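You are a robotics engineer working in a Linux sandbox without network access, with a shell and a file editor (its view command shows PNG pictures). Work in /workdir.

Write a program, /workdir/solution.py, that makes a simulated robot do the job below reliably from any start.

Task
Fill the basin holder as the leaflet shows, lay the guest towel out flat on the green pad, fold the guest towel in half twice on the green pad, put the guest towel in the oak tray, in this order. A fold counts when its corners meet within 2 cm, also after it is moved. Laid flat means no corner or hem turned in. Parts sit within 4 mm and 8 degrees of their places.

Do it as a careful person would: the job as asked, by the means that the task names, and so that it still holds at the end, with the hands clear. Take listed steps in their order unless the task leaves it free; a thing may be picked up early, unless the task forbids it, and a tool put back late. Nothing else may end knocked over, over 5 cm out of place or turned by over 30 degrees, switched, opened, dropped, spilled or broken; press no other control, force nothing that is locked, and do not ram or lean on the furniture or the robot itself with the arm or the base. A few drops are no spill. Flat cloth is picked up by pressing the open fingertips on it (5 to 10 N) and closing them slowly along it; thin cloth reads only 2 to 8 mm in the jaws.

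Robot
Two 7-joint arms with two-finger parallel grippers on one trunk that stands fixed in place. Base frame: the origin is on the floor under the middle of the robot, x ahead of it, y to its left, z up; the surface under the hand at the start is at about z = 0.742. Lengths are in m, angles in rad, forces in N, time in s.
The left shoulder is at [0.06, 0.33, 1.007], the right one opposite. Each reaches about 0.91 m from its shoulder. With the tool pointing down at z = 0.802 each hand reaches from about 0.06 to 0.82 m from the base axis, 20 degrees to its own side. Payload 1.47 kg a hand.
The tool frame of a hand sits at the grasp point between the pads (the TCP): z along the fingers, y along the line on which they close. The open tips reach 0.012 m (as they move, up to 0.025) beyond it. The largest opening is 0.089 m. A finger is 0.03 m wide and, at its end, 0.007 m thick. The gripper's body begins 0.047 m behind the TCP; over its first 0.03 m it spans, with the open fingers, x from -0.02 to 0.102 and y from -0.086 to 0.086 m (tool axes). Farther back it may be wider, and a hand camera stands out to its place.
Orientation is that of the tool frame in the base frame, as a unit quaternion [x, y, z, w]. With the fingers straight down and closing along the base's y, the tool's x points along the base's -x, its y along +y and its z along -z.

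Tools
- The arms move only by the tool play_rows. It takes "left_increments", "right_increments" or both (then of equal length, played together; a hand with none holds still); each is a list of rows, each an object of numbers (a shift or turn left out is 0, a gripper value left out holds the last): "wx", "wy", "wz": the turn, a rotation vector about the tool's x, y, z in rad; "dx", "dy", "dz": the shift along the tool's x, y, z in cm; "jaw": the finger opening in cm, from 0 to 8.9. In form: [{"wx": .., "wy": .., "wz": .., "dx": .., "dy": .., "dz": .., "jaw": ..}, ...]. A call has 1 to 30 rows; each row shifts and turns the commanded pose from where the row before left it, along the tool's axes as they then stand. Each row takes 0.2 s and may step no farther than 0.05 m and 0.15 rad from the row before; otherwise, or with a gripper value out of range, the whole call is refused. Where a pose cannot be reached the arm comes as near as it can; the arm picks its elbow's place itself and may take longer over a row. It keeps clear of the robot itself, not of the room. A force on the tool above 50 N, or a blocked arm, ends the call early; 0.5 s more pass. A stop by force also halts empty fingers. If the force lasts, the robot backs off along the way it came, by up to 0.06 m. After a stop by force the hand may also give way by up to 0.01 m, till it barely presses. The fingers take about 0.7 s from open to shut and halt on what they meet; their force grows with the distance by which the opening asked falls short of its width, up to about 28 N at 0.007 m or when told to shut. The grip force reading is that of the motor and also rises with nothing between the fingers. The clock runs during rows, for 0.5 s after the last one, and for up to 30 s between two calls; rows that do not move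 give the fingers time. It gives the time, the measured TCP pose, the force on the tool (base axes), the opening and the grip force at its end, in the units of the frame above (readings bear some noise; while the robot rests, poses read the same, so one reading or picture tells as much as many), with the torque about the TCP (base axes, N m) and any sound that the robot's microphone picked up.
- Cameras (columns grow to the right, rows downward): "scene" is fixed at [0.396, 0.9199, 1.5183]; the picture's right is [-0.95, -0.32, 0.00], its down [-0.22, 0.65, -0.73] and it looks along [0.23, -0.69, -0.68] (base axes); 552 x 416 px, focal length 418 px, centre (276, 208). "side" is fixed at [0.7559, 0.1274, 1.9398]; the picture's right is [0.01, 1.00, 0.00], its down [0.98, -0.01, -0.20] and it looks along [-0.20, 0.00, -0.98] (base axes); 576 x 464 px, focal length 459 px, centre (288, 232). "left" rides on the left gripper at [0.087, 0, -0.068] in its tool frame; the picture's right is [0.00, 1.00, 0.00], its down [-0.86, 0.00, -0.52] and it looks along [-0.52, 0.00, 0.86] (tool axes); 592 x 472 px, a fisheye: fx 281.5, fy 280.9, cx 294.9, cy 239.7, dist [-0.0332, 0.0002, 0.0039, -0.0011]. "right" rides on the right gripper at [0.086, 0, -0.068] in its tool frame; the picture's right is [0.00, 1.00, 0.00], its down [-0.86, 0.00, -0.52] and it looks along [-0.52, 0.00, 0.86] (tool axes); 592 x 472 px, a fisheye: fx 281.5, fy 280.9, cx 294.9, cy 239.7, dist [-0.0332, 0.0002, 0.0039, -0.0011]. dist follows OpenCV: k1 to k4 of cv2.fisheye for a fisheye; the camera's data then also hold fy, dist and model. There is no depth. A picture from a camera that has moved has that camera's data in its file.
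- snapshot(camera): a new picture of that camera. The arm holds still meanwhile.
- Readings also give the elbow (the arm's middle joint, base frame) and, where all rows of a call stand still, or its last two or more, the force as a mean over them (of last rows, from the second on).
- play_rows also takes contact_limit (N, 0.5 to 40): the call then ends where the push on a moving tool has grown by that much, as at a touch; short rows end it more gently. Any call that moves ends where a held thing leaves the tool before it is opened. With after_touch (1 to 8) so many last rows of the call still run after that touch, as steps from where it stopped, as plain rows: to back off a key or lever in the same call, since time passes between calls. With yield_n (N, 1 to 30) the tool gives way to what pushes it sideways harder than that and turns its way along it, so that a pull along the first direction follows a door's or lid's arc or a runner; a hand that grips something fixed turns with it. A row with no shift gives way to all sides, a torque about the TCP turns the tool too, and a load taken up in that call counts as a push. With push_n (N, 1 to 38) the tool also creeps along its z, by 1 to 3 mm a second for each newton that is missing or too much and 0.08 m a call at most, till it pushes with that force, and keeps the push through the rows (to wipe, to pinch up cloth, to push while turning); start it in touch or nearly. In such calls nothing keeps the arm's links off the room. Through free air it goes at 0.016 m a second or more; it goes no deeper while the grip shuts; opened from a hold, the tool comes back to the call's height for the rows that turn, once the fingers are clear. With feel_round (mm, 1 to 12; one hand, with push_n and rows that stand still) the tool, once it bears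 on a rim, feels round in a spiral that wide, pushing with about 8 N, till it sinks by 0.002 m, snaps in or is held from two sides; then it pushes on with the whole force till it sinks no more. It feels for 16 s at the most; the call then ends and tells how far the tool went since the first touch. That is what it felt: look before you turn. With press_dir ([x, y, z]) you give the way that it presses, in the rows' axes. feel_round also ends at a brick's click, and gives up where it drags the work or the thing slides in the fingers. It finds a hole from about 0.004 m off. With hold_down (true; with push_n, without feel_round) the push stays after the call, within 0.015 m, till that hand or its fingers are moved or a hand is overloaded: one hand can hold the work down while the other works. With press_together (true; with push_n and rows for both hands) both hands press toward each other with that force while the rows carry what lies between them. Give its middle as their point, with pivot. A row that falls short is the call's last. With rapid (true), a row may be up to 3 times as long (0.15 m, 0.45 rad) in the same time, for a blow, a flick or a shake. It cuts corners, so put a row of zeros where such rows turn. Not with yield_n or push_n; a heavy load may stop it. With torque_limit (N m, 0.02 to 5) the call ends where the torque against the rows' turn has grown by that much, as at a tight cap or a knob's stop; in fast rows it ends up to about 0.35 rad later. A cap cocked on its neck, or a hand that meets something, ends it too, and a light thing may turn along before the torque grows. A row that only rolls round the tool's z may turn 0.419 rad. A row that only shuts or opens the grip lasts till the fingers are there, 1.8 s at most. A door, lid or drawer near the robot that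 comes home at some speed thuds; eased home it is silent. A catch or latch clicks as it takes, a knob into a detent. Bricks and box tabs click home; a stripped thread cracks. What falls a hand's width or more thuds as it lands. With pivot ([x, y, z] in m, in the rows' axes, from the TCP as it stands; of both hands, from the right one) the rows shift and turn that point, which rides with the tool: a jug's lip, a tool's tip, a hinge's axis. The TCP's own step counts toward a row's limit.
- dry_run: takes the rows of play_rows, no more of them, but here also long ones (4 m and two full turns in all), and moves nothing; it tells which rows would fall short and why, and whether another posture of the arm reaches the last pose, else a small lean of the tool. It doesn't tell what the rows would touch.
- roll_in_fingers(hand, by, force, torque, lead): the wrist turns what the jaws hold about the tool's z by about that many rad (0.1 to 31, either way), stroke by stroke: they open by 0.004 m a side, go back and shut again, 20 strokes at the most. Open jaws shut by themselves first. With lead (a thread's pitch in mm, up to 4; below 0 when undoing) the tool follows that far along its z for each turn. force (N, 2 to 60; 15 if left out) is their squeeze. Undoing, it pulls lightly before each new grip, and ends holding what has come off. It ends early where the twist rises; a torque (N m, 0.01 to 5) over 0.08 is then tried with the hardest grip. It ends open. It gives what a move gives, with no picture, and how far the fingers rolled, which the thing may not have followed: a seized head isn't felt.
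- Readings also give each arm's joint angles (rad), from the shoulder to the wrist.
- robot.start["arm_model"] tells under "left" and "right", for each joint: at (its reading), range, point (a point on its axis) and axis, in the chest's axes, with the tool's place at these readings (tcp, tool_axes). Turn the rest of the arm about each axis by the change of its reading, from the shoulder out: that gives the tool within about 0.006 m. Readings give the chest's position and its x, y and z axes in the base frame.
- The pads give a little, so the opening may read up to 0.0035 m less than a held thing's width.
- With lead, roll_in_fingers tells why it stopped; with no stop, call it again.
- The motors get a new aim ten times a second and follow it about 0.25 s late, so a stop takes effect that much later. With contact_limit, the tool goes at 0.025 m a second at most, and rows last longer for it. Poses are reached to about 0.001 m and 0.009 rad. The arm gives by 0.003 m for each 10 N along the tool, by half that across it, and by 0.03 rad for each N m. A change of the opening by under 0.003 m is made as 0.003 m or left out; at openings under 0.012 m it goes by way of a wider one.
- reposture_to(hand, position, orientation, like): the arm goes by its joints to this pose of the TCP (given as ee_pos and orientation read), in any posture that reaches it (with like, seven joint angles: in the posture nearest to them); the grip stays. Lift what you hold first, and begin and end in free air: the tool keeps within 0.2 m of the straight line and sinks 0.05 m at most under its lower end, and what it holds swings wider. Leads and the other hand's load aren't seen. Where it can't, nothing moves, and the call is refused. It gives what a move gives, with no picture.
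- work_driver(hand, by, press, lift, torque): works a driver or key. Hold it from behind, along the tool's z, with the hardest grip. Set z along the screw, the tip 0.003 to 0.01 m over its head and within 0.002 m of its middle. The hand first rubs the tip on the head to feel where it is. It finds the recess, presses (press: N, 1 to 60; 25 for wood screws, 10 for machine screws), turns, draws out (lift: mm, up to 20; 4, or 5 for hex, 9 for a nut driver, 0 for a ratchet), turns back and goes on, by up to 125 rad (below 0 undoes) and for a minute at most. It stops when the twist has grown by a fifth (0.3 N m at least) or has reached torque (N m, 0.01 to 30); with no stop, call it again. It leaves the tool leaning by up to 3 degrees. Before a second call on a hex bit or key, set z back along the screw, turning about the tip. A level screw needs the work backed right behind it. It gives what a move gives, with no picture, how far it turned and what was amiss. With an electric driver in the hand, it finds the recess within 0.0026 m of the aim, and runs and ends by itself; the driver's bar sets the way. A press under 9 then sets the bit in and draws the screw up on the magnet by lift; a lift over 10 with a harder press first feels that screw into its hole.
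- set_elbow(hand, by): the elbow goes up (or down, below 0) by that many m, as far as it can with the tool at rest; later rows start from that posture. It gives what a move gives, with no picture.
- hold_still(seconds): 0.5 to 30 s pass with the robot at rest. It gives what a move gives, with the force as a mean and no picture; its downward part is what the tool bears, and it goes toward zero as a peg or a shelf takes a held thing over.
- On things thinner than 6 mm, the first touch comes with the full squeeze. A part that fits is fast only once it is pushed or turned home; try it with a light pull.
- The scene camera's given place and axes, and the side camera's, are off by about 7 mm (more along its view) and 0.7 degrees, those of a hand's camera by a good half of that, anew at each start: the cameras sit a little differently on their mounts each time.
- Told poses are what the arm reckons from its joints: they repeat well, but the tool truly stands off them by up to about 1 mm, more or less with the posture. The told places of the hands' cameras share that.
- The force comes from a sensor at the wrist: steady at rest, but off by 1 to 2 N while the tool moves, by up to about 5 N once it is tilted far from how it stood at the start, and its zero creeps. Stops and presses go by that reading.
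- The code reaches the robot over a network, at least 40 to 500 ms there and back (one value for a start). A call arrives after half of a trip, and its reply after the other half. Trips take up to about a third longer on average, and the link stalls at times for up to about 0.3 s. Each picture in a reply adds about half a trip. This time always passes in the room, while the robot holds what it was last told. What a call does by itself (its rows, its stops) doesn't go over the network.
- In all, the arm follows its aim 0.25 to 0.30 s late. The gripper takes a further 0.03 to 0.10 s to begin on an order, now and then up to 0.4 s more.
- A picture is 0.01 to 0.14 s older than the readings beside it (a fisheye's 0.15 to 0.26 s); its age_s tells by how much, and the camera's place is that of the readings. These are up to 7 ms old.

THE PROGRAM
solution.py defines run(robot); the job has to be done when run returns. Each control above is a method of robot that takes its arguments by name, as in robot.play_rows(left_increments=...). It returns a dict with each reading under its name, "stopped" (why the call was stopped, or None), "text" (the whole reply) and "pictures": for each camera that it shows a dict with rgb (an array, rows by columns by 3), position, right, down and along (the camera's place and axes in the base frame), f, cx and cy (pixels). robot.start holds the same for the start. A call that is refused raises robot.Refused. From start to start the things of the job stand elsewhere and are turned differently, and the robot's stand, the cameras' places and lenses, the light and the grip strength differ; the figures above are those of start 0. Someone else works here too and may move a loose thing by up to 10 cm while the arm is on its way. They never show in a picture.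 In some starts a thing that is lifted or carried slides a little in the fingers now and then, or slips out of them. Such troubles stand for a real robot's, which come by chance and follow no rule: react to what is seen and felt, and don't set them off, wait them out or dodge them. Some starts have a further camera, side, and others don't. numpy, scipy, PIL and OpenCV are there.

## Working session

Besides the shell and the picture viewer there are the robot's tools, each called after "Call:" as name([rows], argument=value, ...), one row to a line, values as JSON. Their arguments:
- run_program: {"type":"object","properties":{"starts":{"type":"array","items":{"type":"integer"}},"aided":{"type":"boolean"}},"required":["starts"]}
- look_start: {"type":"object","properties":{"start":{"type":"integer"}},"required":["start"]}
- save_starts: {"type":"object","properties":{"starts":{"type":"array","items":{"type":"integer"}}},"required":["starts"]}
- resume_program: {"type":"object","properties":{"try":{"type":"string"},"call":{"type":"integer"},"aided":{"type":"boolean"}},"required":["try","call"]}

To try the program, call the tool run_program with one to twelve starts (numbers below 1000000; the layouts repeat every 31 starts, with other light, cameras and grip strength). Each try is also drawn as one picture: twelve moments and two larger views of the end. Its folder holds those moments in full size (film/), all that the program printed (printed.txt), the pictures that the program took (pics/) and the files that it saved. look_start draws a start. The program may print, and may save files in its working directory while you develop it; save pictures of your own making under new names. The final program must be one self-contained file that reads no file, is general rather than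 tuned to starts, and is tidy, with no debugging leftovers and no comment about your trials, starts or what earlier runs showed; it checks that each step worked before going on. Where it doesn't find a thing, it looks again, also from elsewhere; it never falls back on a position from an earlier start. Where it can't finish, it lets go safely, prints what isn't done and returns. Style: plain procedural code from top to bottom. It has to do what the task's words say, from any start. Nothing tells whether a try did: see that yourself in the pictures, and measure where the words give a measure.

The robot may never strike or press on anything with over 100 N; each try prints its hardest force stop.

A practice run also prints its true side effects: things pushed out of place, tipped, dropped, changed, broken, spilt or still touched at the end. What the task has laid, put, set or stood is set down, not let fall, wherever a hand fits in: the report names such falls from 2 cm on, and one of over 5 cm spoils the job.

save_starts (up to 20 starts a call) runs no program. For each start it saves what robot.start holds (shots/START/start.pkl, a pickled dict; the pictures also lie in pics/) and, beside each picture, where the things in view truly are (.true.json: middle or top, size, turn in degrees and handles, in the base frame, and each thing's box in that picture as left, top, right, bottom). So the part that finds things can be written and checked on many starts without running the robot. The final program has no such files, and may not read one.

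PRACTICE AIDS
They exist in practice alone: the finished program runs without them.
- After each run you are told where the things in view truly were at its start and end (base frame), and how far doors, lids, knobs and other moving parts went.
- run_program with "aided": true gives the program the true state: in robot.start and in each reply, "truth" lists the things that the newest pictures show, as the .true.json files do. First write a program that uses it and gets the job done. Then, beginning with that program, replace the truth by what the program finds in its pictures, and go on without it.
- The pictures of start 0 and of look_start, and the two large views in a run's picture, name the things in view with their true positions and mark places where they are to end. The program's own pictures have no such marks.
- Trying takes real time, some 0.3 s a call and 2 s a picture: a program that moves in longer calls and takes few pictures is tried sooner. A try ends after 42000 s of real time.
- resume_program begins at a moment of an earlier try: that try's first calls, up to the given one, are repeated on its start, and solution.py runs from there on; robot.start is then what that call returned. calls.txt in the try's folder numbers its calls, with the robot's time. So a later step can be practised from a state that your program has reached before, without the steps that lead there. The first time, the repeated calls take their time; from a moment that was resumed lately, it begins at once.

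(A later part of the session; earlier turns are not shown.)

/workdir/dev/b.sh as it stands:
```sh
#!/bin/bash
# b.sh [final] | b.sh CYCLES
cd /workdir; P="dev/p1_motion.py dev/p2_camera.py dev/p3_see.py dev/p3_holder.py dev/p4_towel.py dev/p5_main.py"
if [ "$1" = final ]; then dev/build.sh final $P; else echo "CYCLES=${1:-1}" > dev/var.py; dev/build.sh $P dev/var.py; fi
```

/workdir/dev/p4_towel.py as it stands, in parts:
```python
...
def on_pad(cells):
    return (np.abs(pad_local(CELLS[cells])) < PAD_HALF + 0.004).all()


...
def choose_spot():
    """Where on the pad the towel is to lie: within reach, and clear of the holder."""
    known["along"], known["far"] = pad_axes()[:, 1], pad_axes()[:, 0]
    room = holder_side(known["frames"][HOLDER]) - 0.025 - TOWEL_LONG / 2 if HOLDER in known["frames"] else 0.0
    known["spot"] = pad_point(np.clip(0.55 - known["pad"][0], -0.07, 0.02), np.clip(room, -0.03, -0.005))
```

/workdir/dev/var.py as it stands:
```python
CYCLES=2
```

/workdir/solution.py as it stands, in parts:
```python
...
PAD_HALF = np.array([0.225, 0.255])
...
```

```bash
cd /workdir; python3 - <<'E'
s=open('dev/p4_towel.py').read()
s=s.replace("< PAD_HALF + 0.004).all()","< PAD_HALF + 0.008).all()").replace("np.clip(room, -0.03, -0.005)","np.clip(room, -0.032, -0.005)")
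open('dev/p4_towel.py','w').write(s)
E
dev/b.sh 2; cat > /tmp/lint.py <<'E'
import ast,builtins,sys
src=open('/workdir/solution.py').read(); t=ast.parse(src)
top=set(dir(builtins))
for n in t.body:
    for m in ([n] if isinstance(n,(ast.FunctionDef,ast.ClassDef)) else ast.walk(n)):
        if isinstance(m,(ast.FunctionDef,ast.ClassDef)): top.add(m.name)
        elif isinstance(m,ast.Name) and isinstance(m.ctx,ast.Store): top.add(m.id)
        elif isinstance(m,ast.alias): top.add((m.asname or m.name).split('.')[0])
used=set()
for f in t.body:
    loads={m.id for m in ast.walk(f) if isinstance(m,ast.Name) and isinstance(m.ctx,ast.Load)}; used|=loads
    if isinstance(f,ast.FunctionDef):
        loc={m.id for m in ast.walk(f) if isinstance(m,ast.Name) and isinstance(m.ctx,ast.Store)}|{m.arg for m in ast.walk(f) if isinstance(m,ast.arg)}|{m.name for m in ast.walk(f) if isinstance(m,(ast.FunctionDef,ast.ExceptHandler))}
        if loads-loc-top: print('UNDEF',f.name,loads-loc-top)
        st={m.id for m in ast.walk(f) if isinstance(m,ast.Name) and isinstance(m.ctx,ast.Store)}
        if st-loads-{'_'}: print('unused local',f.name,st-loads-{'_'})
        sh={x for x in loc-{f.name} if x in top-set(dir(builtins)) and any(isinstance(m,ast.Call) and isinstance(m.func,ast.Name) and m.func.id==x for m in ast.walk(f))}
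        if sh: print('SHADOW',f.name,sh)
print('unused',[x for x in top-set(dir(builtins))-used if not x.startswith('dbg')])
E
cp /tmp/lint.py dev/lint.py; python3 dev/lint.py
```

```text
1839 solution.py
unused local corner_view {'edge'}
unused ['middle_of', 'force']
```

Call:
run_program(starts=[36,61,54,40,32,51,86,74,39,34,44,57], aided=true)

```text
start 36: the program ran to its end; ended at 1286 s after 627 calls; force stops 1, the hardest at 52 N; side effects: guest towel is still touched; picture: runs/024_start36/film.png
truly, at the start (base frame, m): basin holder middle [0.614, 0.315, 0.757], turned -107.0 degrees; toothbrush tube middle [0.745, 0.398, 0.79], turned -115.0 degrees; tooth beaker middle [0.471, 0.467, 0.783], turned 91.0 degrees; mouthwash bottle middle [0.785, 0.525, 0.782], turned 133.0 degrees; hand cream bottle middle [0.499, 0.555, 0.782], turned 148.0 degrees; wrapped soap middle [0.578, 0.498, 0.762], turned -104.0 degrees; guest towel middle [0.673, 0.01, 0.764], its own corners [[0.566, 0.027, 0.745], [0.639, -0.059, 0.747], [0.787, -0.114, 0.745], [0.582, 0.019, 0.803]], 26% lying open; green pad top [0.628, 0.05, 0.742], turned -90.0 degrees; towel tray top [0.588, -0.34, 0.746], turned -90.0 degrees; oak tray middle [0.588, -0.34, 0.754], turned -90.0 degrees
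truly, at the end (base frame, m): basin holder middle [0.614, 0.357, 0.756], turned -127.0 degrees; toothbrush tube middle [0.677, 0.439, 0.798], turned -151.0 degrees; tooth beaker middle [0.645, 0.399, 0.791], turned -18.0 degrees; mouthwash bottle middle [0.613, 0.356, 0.791], turned 175.0 degrees; hand cream bottle middle [0.584, 0.318, 0.791], turned 161.0 degrees; wrapped soap middle [0.557, 0.281, 0.773], turned -127.0 degrees; guest towel middle [0.437, -0.003, 0.754], its own corners [[0.424, 0.199, 0.762], [0.45, 0.228, 0.745], [0.489, -0.17, 0.745], [0.53, -0.205, 0.749]], 36% lying open; green pad top [0.628, 0.05, 0.742], turned -90.0 degrees; towel tray top [0.569, -0.31, 0.747], turned -76.0 degrees; oak tray middle [0.569, -0.31, 0.755], turned -76.0 degrees
Trying again, as the towel slipped out of the fingers
Beginning anew with the towel, as the fingers hold only some of the towel's layers
Trying again, as the towel is not in view
Trying again, as the towel is not in view
Trying again, as a move was cut short: stopped in row 15 (left hand): the held thing left the tool; the commanded pose is now the measured one
Trying again, as the towel is not in view
Trying again, as the towel shows no side corner
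Trying again, as a pinch caught no cloth
Stopping, as the towel does not come to lie flat
Not done: lay the towel flat, fold the towel twice, put the towel in the tray

start 61: the program ran to its end; ended at 874 s after 468 calls; force stops 2, the hardest at 54 N; side effects: none; picture: runs/024_start61/film.png
truly, at the start (base frame, m): basin holder middle [0.605, 0.271, 0.757], turned -83.0 degrees; toothbrush tube middle [0.734, 0.407, 0.79], turned -104.0 degrees; tooth beaker middle [0.477, 0.481, 0.783], turned -72.0 degrees; mouthwash bottle middle [0.716, 0.458, 0.782], turned 43.0 degrees; hand cream bottle middle [0.439, 0.334, 0.782], turned -77.0 degrees; wrapped soap middle [0.716, 0.349, 0.762], turned -58.0 degrees; guest towel middle [0.588, -0.029, 0.762], its own corners [[0.482, -0.019, 0.745], [0.566, -0.093, 0.745], [0.716, -0.153, 0.745], [0.499, -0.037, 0.803]], 28% lying open; green pad top [0.628, 0.0, 0.742], turned -90.0 degrees; towel tray top [0.588, -0.39, 0.746], turned -90.0 degrees; oak tray middle [0.588, -0.39, 0.754], turned -90.0 degrees
truly, at the end (base frame, m): basin holder middle [0.603, 0.313, 0.756], turned -90.0 degrees; toothbrush tube middle [0.604, 0.416, 0.798], turned -52.0 degrees; tooth beaker middle [0.604, 0.365, 0.791], turned -141.0 degrees; mouthwash bottle middle [0.604, 0.311, 0.791], turned -67.0 degrees; hand cream bottle middle [0.603, 0.262, 0.791], turned -8.0 degrees; wrapped soap middle [0.603, 0.216, 0.773], turned 90.0 degrees; guest towel middle [0.569, -0.387, 0.761], its own corners [[0.522, -0.462, 0.749], [0.69, -0.338, 0.749], [0.687, -0.334, 0.754], [0.682, -0.323, 0.761]], 26% lying open; green pad top [0.628, 0.0, 0.742], turned -90.0 degrees; towel tray top [0.588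, -0.39, 0.746], turned -90.0 degrees; oak tray middle [0.588, -0.39, 0.754], turned -90.0 degrees
Trying again, as the holder has moved
Trying again, as the holder has moved
Trying again, as the holder has moved
All done.

start 54: the program ran to its end; ended at 524 s after 244 calls; force stops 0; side effects: none; picture: runs/024_start54/film.png
truly, at the start (base frame, m): basin holder middle [0.744, 0.213, 0.757], turned -122.0 degrees; toothbrush tube middle [0.757, 0.409, 0.79], turned -102.0 degrees; tooth beaker middle [0.524, 0.329, 0.783], turned -84.0 degrees; mouthwash bottle middle [0.617, 0.431, 0.782], turned 108.0 degrees; hand cream bottle middle [0.522, 0.416, 0.782], turned 158.0 degrees; wrapped soap middle [0.676, 0.39, 0.762], turned -154.0 degrees; guest towel middle [0.674, -0.084, 0.764], its own corners [[0.568, -0.053, 0.745], [0.645, -0.155, 0.746], [0.786, -0.215, 0.745], [0.586, -0.071, 0.809]], 27% lying open; green pad top [0.678, -0.05, 0.742], turned -90.0 degrees; towel tray top [0.638, -0.44, 0.746], turned -90.0 degrees
truly, at the end (base frame, m): basin holder middle [0.744, 0.255, 0.756], turned -142.0 degrees; toothbrush tube middle [0.826, 0.317, 0.799], turned -150.0 degrees; tooth beaker middle [0.785, 0.287, 0.791], turned -87.0 degrees; mouthwash bottle middle [0.742, 0.253, 0.791], turned 136.0 degrees; hand cream bottle middle [0.705, 0.225, 0.791], turned 164.0 degrees; wrapped soap middle [0.668, 0.195, 0.773], turned -143.0 degrees; guest towel middle [0.623, -0.059, 0.745], its own corners [[0.483, 0.145, 0.766], [0.747, 0.161, 0.745], [0.759, -0.277, 0.745], [0.483, -0.276, 0.745]], 99% lying open; green pad top [0.678, -0.05, 0.742], turned -90.0 degrees; towel tray top [0.638, -0.44, 0.746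], turned -90.0 degrees; oak tray middle [0.638, -0.44, 0.754], turned -90.0 degrees
Trying again, as the hand cream bottle is not seen in its socket
Beginning anew with the towel, as a hem of the towel is out of reach
Beginning anew with the towel, as a hem of the towel is out of reach
Beginning anew with the towel, as a hem of the towel is out of reach
Beginning anew with the towel, as a hem of the towel is out of reach
Beginning anew with the towel, as a hem of the towel is out of reach
Stopping, as the towel could not be folded well
Not done: fold the towel twice, put the towel in the tray

start 40: the program ran to its end; ended at 867 s after 442 calls; force stops 1, the hardest at 53 N; side effects: none; picture: runs/024_start40/film.png
truly, at the start (base frame, m): basin holder middle [0.5, 0.263, 0.757], turned 123.0 degrees; toothbrush tube middle [0.626, 0.421, 0.79], turned -63.0 degrees; tooth beaker middle [0.349, 0.56, 0.783], turned -66.0 degrees; mouthwash bottle middle [0.559, 0.491, 0.782], turned 5.0 degrees; hand cream bottle middle [0.454, 0.49, 0.782], turned -164.0 degrees; wrapped soap middle [0.64, 0.348, 0.762], turned 43.0 degrees; guest towel middle [0.58, 0.021, 0.765], its own corners [[0.476, -0.04, 0.745], [0.575, -0.056, 0.751], [0.727, -0.049, 0.749], [0.499, -0.013, 0.798]], 26% lying open; green pad top [0.528, 0.0, 0.742], turned -90.0 degrees; towel tray top [0.488, -0.39, 0.746], turned -90.0 degrees; oak tray middle [0.488, -0.39, 0.754], turned -90.0 degrees
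truly, at the end (base frame, m): basin holder middle [0.499, 0.305, 0.756], turned 143.0 degrees; toothbrush tube middle [0.58, 0.243, 0.8], turned -28.0 degrees; tooth beaker middle [0.54, 0.274, 0.792], turned -103.0 degrees; mouthwash bottle middle [0.497, 0.307, 0.791], turned 129.0 degrees; hand cream bottle middle [0.459, 0.335, 0.79], turned 152.0 degrees; wrapped soap middle [0.421, 0.363, 0.771], turned -37.0 degrees; guest towel middle [0.479, -0.395, 0.759], its own corners [[0.58, -0.331, 0.755], [0.583, -0.324, 0.749], [0.562, -0.331, 0.766], [0.598, -0.335, 0.756]], 27% lying open; green pad top [0.528, 0.0, 0.742], turned -90.0 degrees; towel tray top [0.488, -0.39, 0.746], turned -90.0 degrees; oak tray middle [0.488, -0.39, 0.754], turned -90.0 degrees; basin set leaflet middle [0.81, 0.557, 0.873], turned -91.0 degrees
Trying again, as the hand cream bottle is not seen in its socket
Trying again, as the towel shows no side corner
All done.

start 32: the program ran to its end; ended at 1858 s after 939 calls; force stops 0; side effects: towel tray was pushed out of place; guest towel is still touched; picture: runs/024_start32/film.png
truly, at the start (base frame, m): basin holder middle [0.629, 0.32, 0.755], turned 174.0 degrees; toothbrush tube middle [0.857, 0.38, 0.79], turned -126.0 degrees; tooth beaker middle [0.556, 0.471, 0.783], turned -85.0 degrees; mouthwash bottle middle [0.7, 0.47, 0.782], turned -135.0 degrees; hand cream bottle middle [0.475, 0.45, 0.782], turned -165.0 degrees; wrapped soap middle [0.637, 0.478, 0.762], turned 85.0 degrees; guest towel middle [0.626, -0.018, 0.764], its own corners [[0.511, -0.042, 0.745], [0.615, -0.096, 0.745], [0.759, -0.117, 0.745], [0.531, -0.034, 0.787]], 26% lying open; green pad top [0.678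, 0.0, 0.742], turned -90.0 degrees; towel tray top [0.638, -0.39, 0.746], turned -90.0 degrees; oak tray middle [0.638, -0.39, 0.754], turned -90.0 degrees
truly, at the end (base frame, m): basin holder middle [0.629, 0.32, 0.755], turned 173.0 degrees; toothbrush tube middle [0.731, 0.307, 0.798], turned -43.0 degrees; tooth beaker middle [0.68, 0.314, 0.791], turned -102.0 degrees; mouthwash bottle middle [0.627, 0.32, 0.789], turned -150.0 degrees; hand cream bottle middle [0.58, 0.325, 0.789], turned -180.0 degrees; wrapped soap middle [0.533, 0.331, 0.77], turned -6.0 degrees; guest towel middle [0.512, -0.047, 0.756], its own corners [[0.577, 0.06, 0.745], [0.469, 0.193, 0.745], [0.626, -0.167, 0.745], [0.478, -0.272, 0.801]], 42% lying open; green pad top [0.678, 0.0, 0.742], turned -90.0 degrees; towel tray top [0.547, -0.367, 0.747], turned -102.0 degrees; oak tray middle [0.547, -0.367, 0.755], turned -102.0 degrees
Trying again, as a move was cut short: stopped in row 7 (left hand): the held thing left the tool; the commanded pose is now the measured one
Beginning anew with the towel, as the fingers hold only some of the towel's layers
Trying again, as the towel is not in view
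Trying again, as the towel is not in view
Trying again, as the towel is not in view
Trying again, as the towel shows no side corner
Beginning anew with the towel, as the fingers hold only some of the towel's layers
Trying again, as the towel is not in view
Trying again, as a move was cut short: stopped in row 13 (left hand): the held thing left the tool; the commanded pose is now the measured one
Beginning anew with the towel, as the fingers hold only some of the towel's layers
Trying again, as the towel is not in view
Trying again, as the towel is not in view
Trying again, as the towel shows no side corner
Trying again, as the towel shows no side corner
Stopping, as the towel does not come to lie flat
Not done: lay the towel flat, fold the towel twice, put the towel in the tray

start 51: the program ran to its end; ended at 837 s after 380 calls; force stops 0; side effects: none; picture: runs/024_start51/film.png
truly, at the start (base frame, m): basin holder middle [0.598, 0.315, 0.757], turned 15.0 degrees; toothbrush tube middle [0.638, 0.453, 0.79], turned -104.0 degrees; tooth beaker middle [0.692, 0.595, 0.783], turned 15.0 degrees; mouthwash bottle middle [0.517, 0.599, 0.782], turned -99.0 degrees; hand cream bottle middle [0.561, 0.465, 0.782], turned 51.0 degrees; wrapped soap middle [0.71, 0.483, 0.762], turned 104.0 degrees; guest towel middle [0.72, 0.039, 0.766], its own corners [[0.606, 0.024, 0.745], [0.708, -0.039, 0.746], [0.875, -0.02, 0.752], [0.627, 0.03, 0.809]], 23% lying open; green pad top [0.678, 0.05, 0.742], turned -90.0 degrees; towel tray top [0.638, -0.34, 0.746], turned -90.0 degrees; oak tray middle [0.638, -0.34, 0.754], turned -90.0 degrees
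truly, at the end (base frame, m): basin holder middle [0.597, 0.357, 0.755], turned 6.0 degrees; toothbrush tube middle [0.495, 0.346, 0.798], turned -129.0 degrees; tooth beaker middle [0.546, 0.351, 0.791], turned -22.0 degrees; mouthwash bottle middle [0.6, 0.357, 0.789], turned -120.0 degrees; hand cream bottle middle [0.648, 0.362, 0.789], turned 26.0 degrees; wrapped soap middle [0.694, 0.367, 0.77], turned -174.0 degrees; guest towel middle [0.618, 0.033, 0.746], its own corners [[0.478, -0.174, 0.758], [0.75, -0.176, 0.745], [0.713, 0.256, 0.745], [0.464, 0.193, 0.767]], 91% lying open; green pad top [0.678, 0.05, 0.742], turned -90.0 degrees; towel tray top [0.638, -0.34, 0.746], turned -90.0 degrees; oak tray middle [0.638, -0.34, 0.754], turned -90.0 degrees
Trying again, as the towel slipped out of the fingers
Trying again, as a move was cut short: stopped in row 4 (right hand): the held thing left the tool; the commanded pose is now the measured one
Trying again, as the towel is not in view
Trying again, as the towel shows no side corner
Stopping, as the towel does not come to lie flat
Not done: lay the towel flat, fold the towel twice, put the towel in the tray

start 86: the program ran to its end; ended at 1114 s after 562 calls; force stops 0; side effects: none; picture: runs/024_start86/film.png
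truly, at the start (base frame, m): basin holder middle [0.374, 0.202, 0.756], turned -84.0 degrees; toothbrush tube middle [0.619, 0.286, 0.79], turned -59.0 degrees; tooth beaker middle [0.412, 0.405, 0.783], turned 154.0 degrees; mouthwash bottle middle [0.623, 0.231, 0.782], turned -73.0 degrees; hand cream bottle middle [0.466, 0.283, 0.782], turned -95.0 degrees; wrapped soap middle [0.688, 0.286, 0.762], turned -60.0 degrees; guest towel middle [0.539, -0.164, 0.764], its own corners [[0.427, -0.14, 0.745], [0.513, -0.236, 0.745], [0.67, -0.287, 0.745], [0.446, -0.165, 0.8]], 27% lying open; green pad top [0.528, -0.1, 0.742], turned -90.0 degrees; towel tray top [0.488, -0.49, 0.746], turned -90.0 degrees; oak tray middle [0.488, -0.49, 0.754], turned -90.0 degrees
truly, at the end (base frame, m): basin holder middle [0.369, 0.248, 0.756], turned -89.0 degrees; toothbrush tube middle [0.367, 0.351, 0.798], turned -135.0 degrees; tooth beaker middle [0.368, 0.3, 0.791], turned 90.0 degrees; mouthwash bottle middle [0.369, 0.246, 0.791], turned -122.0 degrees; hand cream bottle middle [0.369, 0.198, 0.791], turned -27.0 degrees; wrapped soap middle [0.37, 0.153, 0.773], turned 91.0 degrees; guest towel middle [0.484, -0.493, 0.758], its own corners [[0.588, -0.431, 0.755], [0.587, -0.426, 0.749], [0.581, -0.433, 0.766], [0.597, -0.437, 0.756]], 27% lying open; green pad top [0.528, -0.1, 0.742], turned -90.0 degrees; towel tray top [0.488, -0.49, 0.746], turned -90.0 degrees; oak tray middle [0.488, -0.49, 0.754], turned -90.0 degrees
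Trying again, as the mouthwash bottle does not go into its socket
All done.

start 74: the program ran to its end; ended at 805 s after 410 calls; force stops 0; side effects: none; picture: runs/024_start74/film.png
truly, at the start (base frame, m): basin holder middle [0.549, 0.236, 0.757], turned 132.0 degrees; toothbrush tube middle [0.695, 0.257, 0.79], turned -83.0 degrees; tooth beaker middle [0.483, 0.469, 0.783], turned 72.0 degrees; mouthwash bottle middle [0.767, 0.44, 0.782], turned 124.0 degrees; hand cream bottle middle [0.614, 0.451, 0.782], turned 138.0 degrees; wrapped soap middle [0.79, 0.296, 0.762], turned -175.0 degrees; guest towel middle [0.655, -0.099, 0.764], its own corners [[0.549, -0.135, 0.745], [0.646, -0.174, 0.745], [0.799, -0.184, 0.745], [0.559, -0.123, 0.788]], 27% lying open; green pad top [0.628, -0.05, 0.742], turned -90.0 degrees; towel tray top [0.588, -0.44, 0.746], turned -90.0 degrees; oak tray middle [0.588, -0.44, 0.754], turned -90.0 degrees
truly, at the end (base frame, m): basin holder middle [0.549, 0.272, 0.756], turned 150.0 degrees; toothbrush tube middle [0.638, 0.221, 0.8], turned -21.0 degrees; tooth beaker middle [0.594, 0.247, 0.792], turned 64.0 degrees; mouthwash bottle middle [0.547, 0.273, 0.791], turned 67.0 degrees; hand cream bottle middle [0.505, 0.297, 0.79], turned 119.0 degrees; wrapped soap middle [0.465, 0.321, 0.771], turned 151.0 degrees; guest towel middle [0.58, -0.438, 0.758], its own corners [[0.685, -0.381, 0.749], [0.688, -0.385, 0.754], [0.696, -0.387, 0.759], [0.684, -0.381, 0.767]], 26% lying open; green pad top [0.628, -0.05, 0.742], turned -90.0 degrees; towel tray top [0.588, -0.44, 0.746], turned -90.0 degrees; oak tray middle [0.588, -0.44, 0.754], turned -90.0 degrees
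Trying again, as the tooth beaker is not seen in its socket
Trying again, as a move was cut short: stopped in row 4 (left hand): the held thing left the tool; the commanded pose is now the measured one
Trying again, as the towel is not in view
All done.

start 39: the program ran to its end; ended at 808 s after 420 calls; force stops 0; side effects: none; picture: runs/024_start39/film.png
truly, at the start (base frame, m): basin holder middle [0.449, 0.217, 0.755], turned 0.0 degrees; toothbrush tube middle [0.631, 0.192, 0.79], turned -115.0 degrees; tooth beaker middle [0.461, 0.441, 0.783], turned 71.0 degrees; mouthwash bottle middle [0.627, 0.249, 0.782], turned -95.0 degrees; hand cream bottle middle [0.32, 0.389, 0.782], turned -141.0 degrees; wrapped soap middle [0.545, 0.356, 0.762], turned -64.0 degrees; guest towel middle [0.501, -0.134, 0.763], its own corners [[0.4, -0.196, 0.745], [0.505, -0.213, 0.749], [0.654, -0.215, 0.745], [0.421, -0.173, 0.798]], 27% lying open; green pad top [0.528, -0.1, 0.742], turned -90.0 degrees; towel tray top [0.488, -0.49, 0.746], turned -90.0 degrees; basin set leaflet middle [0.872, 0.429, 0.873], turned -87.0 degrees
truly, at the end (base frame, m): basin holder middle [0.449, 0.216, 0.755], turned 0.0 degrees; toothbrush tube middle [0.347, 0.215, 0.798], turned -86.0 degrees; tooth beaker middle [0.398, 0.216, 0.791], turned 41.0 degrees; mouthwash bottle middle [0.452, 0.215, 0.789], turned -79.0 degrees; hand cream bottle middle [0.5, 0.216, 0.789], turned -172.0 degrees; wrapped soap middle [0.545, 0.216, 0.77], turned 1.0 degrees; guest towel middle [0.479, -0.491, 0.758], its own corners [[0.592, -0.435, 0.761], [0.579, -0.427, 0.766], [0.58, -0.429, 0.749], [0.581, -0.428, 0.756]], 26% lying open; green pad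 top [0.528, -0.1, 0.742], turned -90.0 degrees; towel tray top [0.488, -0.49, 0.746], turned -90.0 degrees; oak tray middle [0.488, -0.49, 0.754], turned -90.0 degrees
Trying again, as the towel shows no side corner
Trying again, as the towel shows no side corner
All done.

start 34: the program ran to its end; ended at 967 s after 441 calls; force stops 0; side effects: none; picture: runs/024_start34/film.png
truly, at the start (base frame, m): basin holder middle [0.633, 0.54, 0.755], turned -75.0 degrees; toothbrush tube middle [0.74, 0.346, 0.79], turned -95.0 degrees; tooth beaker middle [0.805, 0.383, 0.783], turned -81.0 degrees; mouthwash bottle middle [0.481, 0.598, 0.782], turned -58.0 degrees; hand cream bottle middle [0.492, 0.515, 0.782], turned 172.0 degrees; wrapped soap middle [0.494, 0.384, 0.762], turned 156.0 degrees; guest towel middle [0.576, 0.003, 0.764], its own corners [[0.483, -0.06, 0.745], [0.587, -0.07, 0.749], [0.727, -0.05, 0.749], [0.512, -0.042, 0.802]], 26% lying open; green pad top [0.628, 0.05, 0.742], turned -90.0 degrees; towel tray top [0.588, -0.34, 0.746], turned -90.0 degrees; oak tray middle [0.588, -0.34, 0.754], turned -90.0 degrees
truly, at the end (base frame, m): basin holder middle [0.632, 0.542, 0.755], turned -75.0 degrees; toothbrush tube middle [0.606, 0.642, 0.798], turned -80.0 degrees; tooth beaker middle [0.619, 0.593, 0.791], turned -5.0 degrees; mouthwash bottle middle [0.634, 0.54, 0.789], turned -163.0 degrees; hand cream bottle middle [0.646, 0.494, 0.789], turned -128.0 degrees; wrapped soap middle [0.657, 0.45, 0.77], turned -75.0 degrees; guest towel middle [0.573, 0.064, 0.752], its own corners [[0.675, 0.29, 0.748], [0.468, 0.196, 0.748], [0.676, -0.166, 0.749], [0.489, -0.055, 0.745]], 51% lying open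; green pad top [0.628, 0.05, 0.742], turned -90.0 degrees; towel tray top [0.622, -0.332, 0.747], turned -81.0 degrees; oak tray middle [0.622, -0.332, 0.755], turned -81.0 degrees; basin set leaflet middle [1.002, 0.555, 0.873], turned -91.0 degrees
Trying again, as the towel shows no side corner
Beginning anew with the towel, as the fingers hold only some of the towel's layers
Trying again, as the towel is not in view
Trying again, as the towel is not in view
Trying again, as the towel shows no side corner
Stopping, as the towel does not come to lie flat
Not done: lay the towel flat, fold the towel twice, put the towel in the tray

start 44: the program ran to its end; ended at 715 s after 381 calls; force stops 0; side effects: none; picture: runs/024_start44/film.png
truly, at the start (base frame, m): basin holder middle [0.563, 0.431, 0.755], turned -172.0 degrees; toothbrush tube middle [0.713, 0.548, 0.79], turned -65.0 degrees; tooth beaker middle [0.808, 0.38, 0.783], turned -133.0 degrees; mouthwash bottle middle [0.425, 0.547, 0.782], turned -13.0 degrees; hand cream bottle middle [0.595, 0.564, 0.782], turned -95.0 degrees; wrapped soap middle [0.644, 0.538, 0.762], turned 164.0 degrees; guest towel middle [0.645, 0.107, 0.763], its own corners [[0.529, 0.129, 0.745], [0.616, 0.033, 0.746], [0.756, -0.021, 0.745], [0.547, 0.109, 0.793]], 27% lying open; towel tray top [0.588, -0.29, 0.746], turned -90.0 degrees; oak tray middle [0.588, -0.29, 0.754], turned -90.0 degrees
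truly, at the end (base frame, m): basin holder middle [0.561, 0.425, 0.755], turned -173.0 degrees; toothbrush tube middle [0.663, 0.439, 0.798], turned 45.0 degrees; tooth beaker middle [0.612, 0.432, 0.791], turned -115.0 degrees; mouthwash bottle middle [0.559, 0.425, 0.789], turned -42.0 degrees; hand cream bottle middle [0.512, 0.418, 0.789], turned -96.0 degrees; wrapped soap middle [0.465, 0.413, 0.77], turned -173.0 degrees; guest towel middle [0.564, -0.27, 0.758], its own corners [[0.672, -0.206, 0.754], [0.667, -0.209, 0.749], [0.661, -0.211, 0.766], [0.678, -0.21, 0.76]], 27% lying open; green pad top [0.628, 0.1, 0.742], turned -90.0 degrees; towel tray top [0.567, -0.287, 0.746], turned -89.0 degrees; oak tray middle [0.567, -0.287, 0.754], turned -89.0 degrees
Trying again, as a move was cut short: stopped in row 8 (left hand): the held thing left the tool; the commanded pose is now the measured one
Trying again, as the towel shows no side corner
Trying again, as a pinch caught no cloth
All done.

start 57: the program ran to its end; ended at 1167 s after 522 calls; force stops 0; side effects: guest towel is still touched; picture: runs/024_start57/film.png
truly, at the start (base frame, m): basin holder middle [0.576, 0.256, 0.755], turned 4.0 degrees; toothbrush tube middle [0.692, 0.352, 0.79], turned -60.0 degrees; tooth beaker middle [0.613, 0.442, 0.783], turned 42.0 degrees; mouthwash bottle middle [0.769, 0.254, 0.782], turned 46.0 degrees; hand cream bottle middle [0.596, 0.351, 0.782], turned -32.0 degrees; wrapped soap middle [0.831, 0.373, 0.762], turned 86.0 degrees; guest towel middle [0.665, -0.075, 0.764], its own corners [[0.568, -0.132, 0.745], [0.661, -0.153, 0.751], [0.811, -0.154, 0.747], [0.582, -0.108, 0.798]], 27% lying open; green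 pad top [0.678, -0.05, 0.742], turned -90.0 degrees; towel tray top [0.638, -0.44, 0.746], turned -90.0 degrees; oak tray middle [0.638, -0.44, 0.754], turned -90.0 degrees
truly, at the end (base frame, m): basin holder middle [0.575, 0.251, 0.755], turned -1.0 degrees; toothbrush tube middle [0.473, 0.253, 0.798], turned -85.0 degrees; tooth beaker middle [0.524, 0.252, 0.791], turned 11.0 degrees; mouthwash bottle middle [0.578, 0.251, 0.789], turned 46.0 degrees; hand cream bottle middle [0.626, 0.25, 0.789], turned -47.0 degrees; wrapped soap middle [0.672, 0.25, 0.77], turned 178.0 degrees; guest towel middle [0.654, -0.056, 0.753], its own corners [[0.759, 0.155, 0.747], [0.538, 0.121, 0.774], [0.66, -0.253, 0.747], [0.587, -0.224, 0.745]], 46% lying open; green pad top [0.678, -0.05, 0.742], turned -90.0 degrees; towel tray top [0.638, -0.44, 0.746], turned -90.0 degrees; oak tray middle [0.638, -0.44, 0.754], turned -90.0 degrees; basin set leaflet middle [0.991, 0.5, 0.873], turned -87.0 degrees
Trying again, as a move was cut short: stopped in row 14 (right hand): the arm was blocked; the commanded pose is now the measured one
Trying again, as the towel shows no side corner
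Beginning anew with the towel, as the fingers hold only some of the towel's layers
Trying again, as the towel is not in view
Trying again, as the towel is not in view
Trying again, as the towel is not in view
Trying again, as the towel is not in view
Trying again, as the towel shows no side corner
Stopping, as the towel does not come to lie flat
Not done: lay the towel flat, fold the towel twice, put the towel in the tray
```

```bash
cd /workdir
cat > dev/sum.sh <<'E'
#!/bin/bash
# sum.sh run pattern
for d in /workdir/runs/$1_start*; do echo "--- ${d##*start}"; grep -E "${2:-==}" $d/log.txt | sed -E 's/\[([0-9]*)\/[0-9]* c([0-9]*)\]/c\2/; s/== //; s/rect \[[^]]*\] //; s/, /,/g; s/([ -[,])0\./\1./g; s/ top .*//' | cut -c1-${3:-140}; done
E
chmod +x dev/sum.sh; dev/sum.sh 024 "== (fold|tray|width)|only some" | sed 's/ open.*//; s/TROUBLE the fingers hold//' | awk '/^---/{printf "\n%s",$0;next}/width/{printf " w%s",$3;next}/fold1/{printf "\n  %s",$0;next}{printf " | %s",$0}'
```

```text
--- 32
  c203 fold1 .012 .444 .147 pair [-10,-5,13] pair [-6,-2,13] | c219 fold2 .046 .231 .143 MAX 27 rel [[-12,-6],[-11,21],[-6,8]] w.072 | c228  only some of the towel's layers
  c343 fold1 .022 .441 .149 pair [-9,2,18] pair [-7,3,10] | c359 fold2 -.034 .234 .146 MAX 28 rel [[-14,0],[-4,27],[-7,8]] w.072 | c379 tray 1.566 .229 .141 MAX 30 rel [[30,-7],[12,-4],[14,-1]]
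  c465 fold1 -.015 .441 .148 pair [-3,7,12] pair [-9,-2,15] | c481 fold2 -.082 .233 .145 MAX 27 rel [[-4,4],[1,27],[3,8]] w.06 | c490  only some of the towel's layers
  c697 fold1 .005 .442 .147 pair [-9,4,10] pair [-9,6,14] | c713 fold2 -.041 .233 .146 MAX 29 rel [[-1,29],[-9,5],[3,14]] w.06 | c722  only some of the towel's layers
--- 34
  c209 fold1 .005 .442 .145 pair [3,-1,8] pair [0,13,5] | c225 fold2 .011 .227 .146 MAX 16 rel [[2,-2],[-1,14],[-5,9]] w.072 | c234  only some of the towel's layers
--- 36
  c243 fold1 .005 .436 .151 pair [7,-3,12] pair [4,13,16] | c259 fold2 -.013 .226 .147 MAX 31 rel [[5,-12],[11,7],[3,-23]] w.06 | c278 tray 1.522 .224 .142 MAX 39 rel [[-13,-7],[-1,-14],[-37,2]]
  c387 fold1 .005 .438 .147 pair [0,-3,7] pair [3,10,10] | c403 fold2 .028 .229 .148 MAX 20 rel [[2,17],[0,-3],[-3,8]] w.072 | c412  only some of the towel's layers
--- 39
  c189 fold1 -.025 .439 .151 pair [10,-1,21] pair [-2,13,8] | c205 fold2 -.000 .224 .146 MAX 13 rel [[4,-1],[5,12],[8,10]] w.072 | c225 tray 1.469 .225 .143 MAX 15 rel [[1,-7],[12,-10],[3,-6]]
  c381 fold1 -.009 .439 .147 pair [1,-3,9] pair [-1,9,4] | c397 fold2 -.025 .227 .146 MAX 18 rel [[-1,-3],[5,14],[3,8]] w.06 | c416 tray 1.546 .223 .141 MAX 15 rel [[1,1],[12,-6],[-1,2]]
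--- 40
  c202 fold1 -.025 .439 .150 pair [2,0,9] pair [-2,11,16] | c219 fold2 -.017 .225 .145 MAX 13 rel [[0,-1],[4,12],[3,5]] w.06 | c238 tray 1.406 .222 .143 MAX 16 rel [[14,-8],[0,1],[4,0]]
  c401 fold1 -.024 .440 .149 pair [5,0,11] pair [-6,9,8] | c417 fold2 -.108 .221 .145 MAX 31 rel [[-3,-16],[10,12],[11,-19]] w.072 | c438 tray 1.570 .226 .140 MAX 36 rel [[-3,-7],[15,-11],[-21,-7]]
--- 44
  c207 fold1 .001 .442 .151 pair [-5,1,11] pair [-4,10,10] | c223 fold2 .010 .230 .145 MAX 14 rel [[-6,1],[-4,14],[-2,9]] w.06 | c244 tray 1.493 .214 .156 MAX 83 rel [[44,13],[83,4],[74,12]]
  c339 fold1 -.061 .443 .149 pair [-4,4,15] pair [-7,6,11] | c356 fold2 -.121 .227 .145 MAX 23 rel [[-7,4],[3,23],[5,9]] w.072 | c377 tray 1.528 .225 .141 MAX 17 rel [[5,3],[11,-1],[-6,-2]]
--- 51
--- 54
--- 57
  c247 fold1 -.015 .447 .145 pair [-2,8,16] pair [-12,8,11] | c263 fold2 -.049 .231 .145 MAX 31 rel [[-2,31],[-5,7],[6,17]] w.06 | c272  only some of the towel's layers
--- 61
  c228 fold1 -.006 .438 .150 pair [0,-2,6] pair [2,12,16] | c244 fold2 -.052 .231 .142 MAX 24 rel [[3,-10],[13,3],[8,-21]] w.06 | c263 tray 1.486 .225 .142 MAX 26 rel [[-1,-5],[-3,-12],[-26,-2]]
  c428 fold1 -.026 .442 .150 pair [2,-3,6] pair [0,14,19] | c445 fold2 -.056 .226 .148 MAX 21 rel [[4,-7],[6,-8],[2,-21]] w.072 | c464 tray 1.571 .218 .156
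--- 74
  c217 fold1 .005 .442 .145 pair [2,1,7] pair [6,14,10] | c234 fold2 .008 .227 .148 MAX 17 rel [[8,15],[1,0],[-1,9]] w.06 | c255 tray 1.545 .226 .145 MAX 19 rel [[2,-1],[11,-9],[-2,6]]
  c368 fold1 -.006 .443 .149 pair [3,2,8] pair [0,12,16] | c385 fold2 .017 .226 .145 MAX 12 rel [[2,1],[1,12],[2,10]] w.072 | c406 tray 1.460 .224 .141 MAX 13 rel [[3,-4],[11,-6],[-1,0]]
--- 86
  c267 fold1 -.036 .443 .150 pair [0,-5,14] pair [-2,17,15] | c284 fold2 .000 .219 .150 MAX 16 rel [[-1,-6],[-4,9],[0,10]] w.06 | c303 tray 1.536 .222 .146 MAX 12 rel [[-1,2],[11,5],[3,4]]
  c523 fold1 -.020 .444 .148 pair [7,0,13] pair [-2,12,12] | c539 fold2 -.045 .226 .144 MAX 16 rel [[2,1],[9,14],[13,9]] w.072 | c558 tray 1.519 .224 .142 MAX 16 rel [[1,-5],[10,-11],[-6,-7]]
```

```bash
cd /workdir; wc -l dev/p*.py dev/p*.txt 2>/dev/null; ls dev; ls runs | tail -30
```

```text
   50 dev/p0_head.py
  229 dev/p1_motion.py
  179 dev/p2_camera.py
  442 dev/p3_holder.py
  291 dev/p3_see.py
  542 dev/p4_towel.py
   46 dev/p5_main.py
 1779 total
b.sh
b12.sh
build.sh
col.py
common.py
dbg.py
e1.py
e10.py
e11.py
e12.py
e2.py
e3.py
e4.py
e5.py
e6.py
e6lib.py
e7.py
e8.py
e9.py
leaf.py
lg.sh
lib0.py
lint.py
map.py
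maps.sh
mkres.py
mont.py
off.py
old2_p4_towel.txt
old_p3_holder.txt
old_p3_see.txt
old_p4_towel.txt
ov.py
p0_head.py
p1_motion.py
p2_camera.py
p3_holder.py
p3_see.py
p4_towel.py
p5_main.py
rect.py
res.py
show.py
sum.sh
t_cal.py
t_cal2.py
t_plan.py
t_see.py
t_see2.py
tab.py
tow.py
var.py
018_start23
018_start25
018_start26
018_start29
018_start55
018_start7
019_start1
019_start10
019_start13
019_start16
019_start19
019_start2
019_start3
019_start8
020_start16
021_start16
022_start16
023_start16
024_start32
024_start34
024_start36
024_start39
024_start40
024_start44
024_start51
024_start54
024_start57
024_start61
024_start74
024_start86
```

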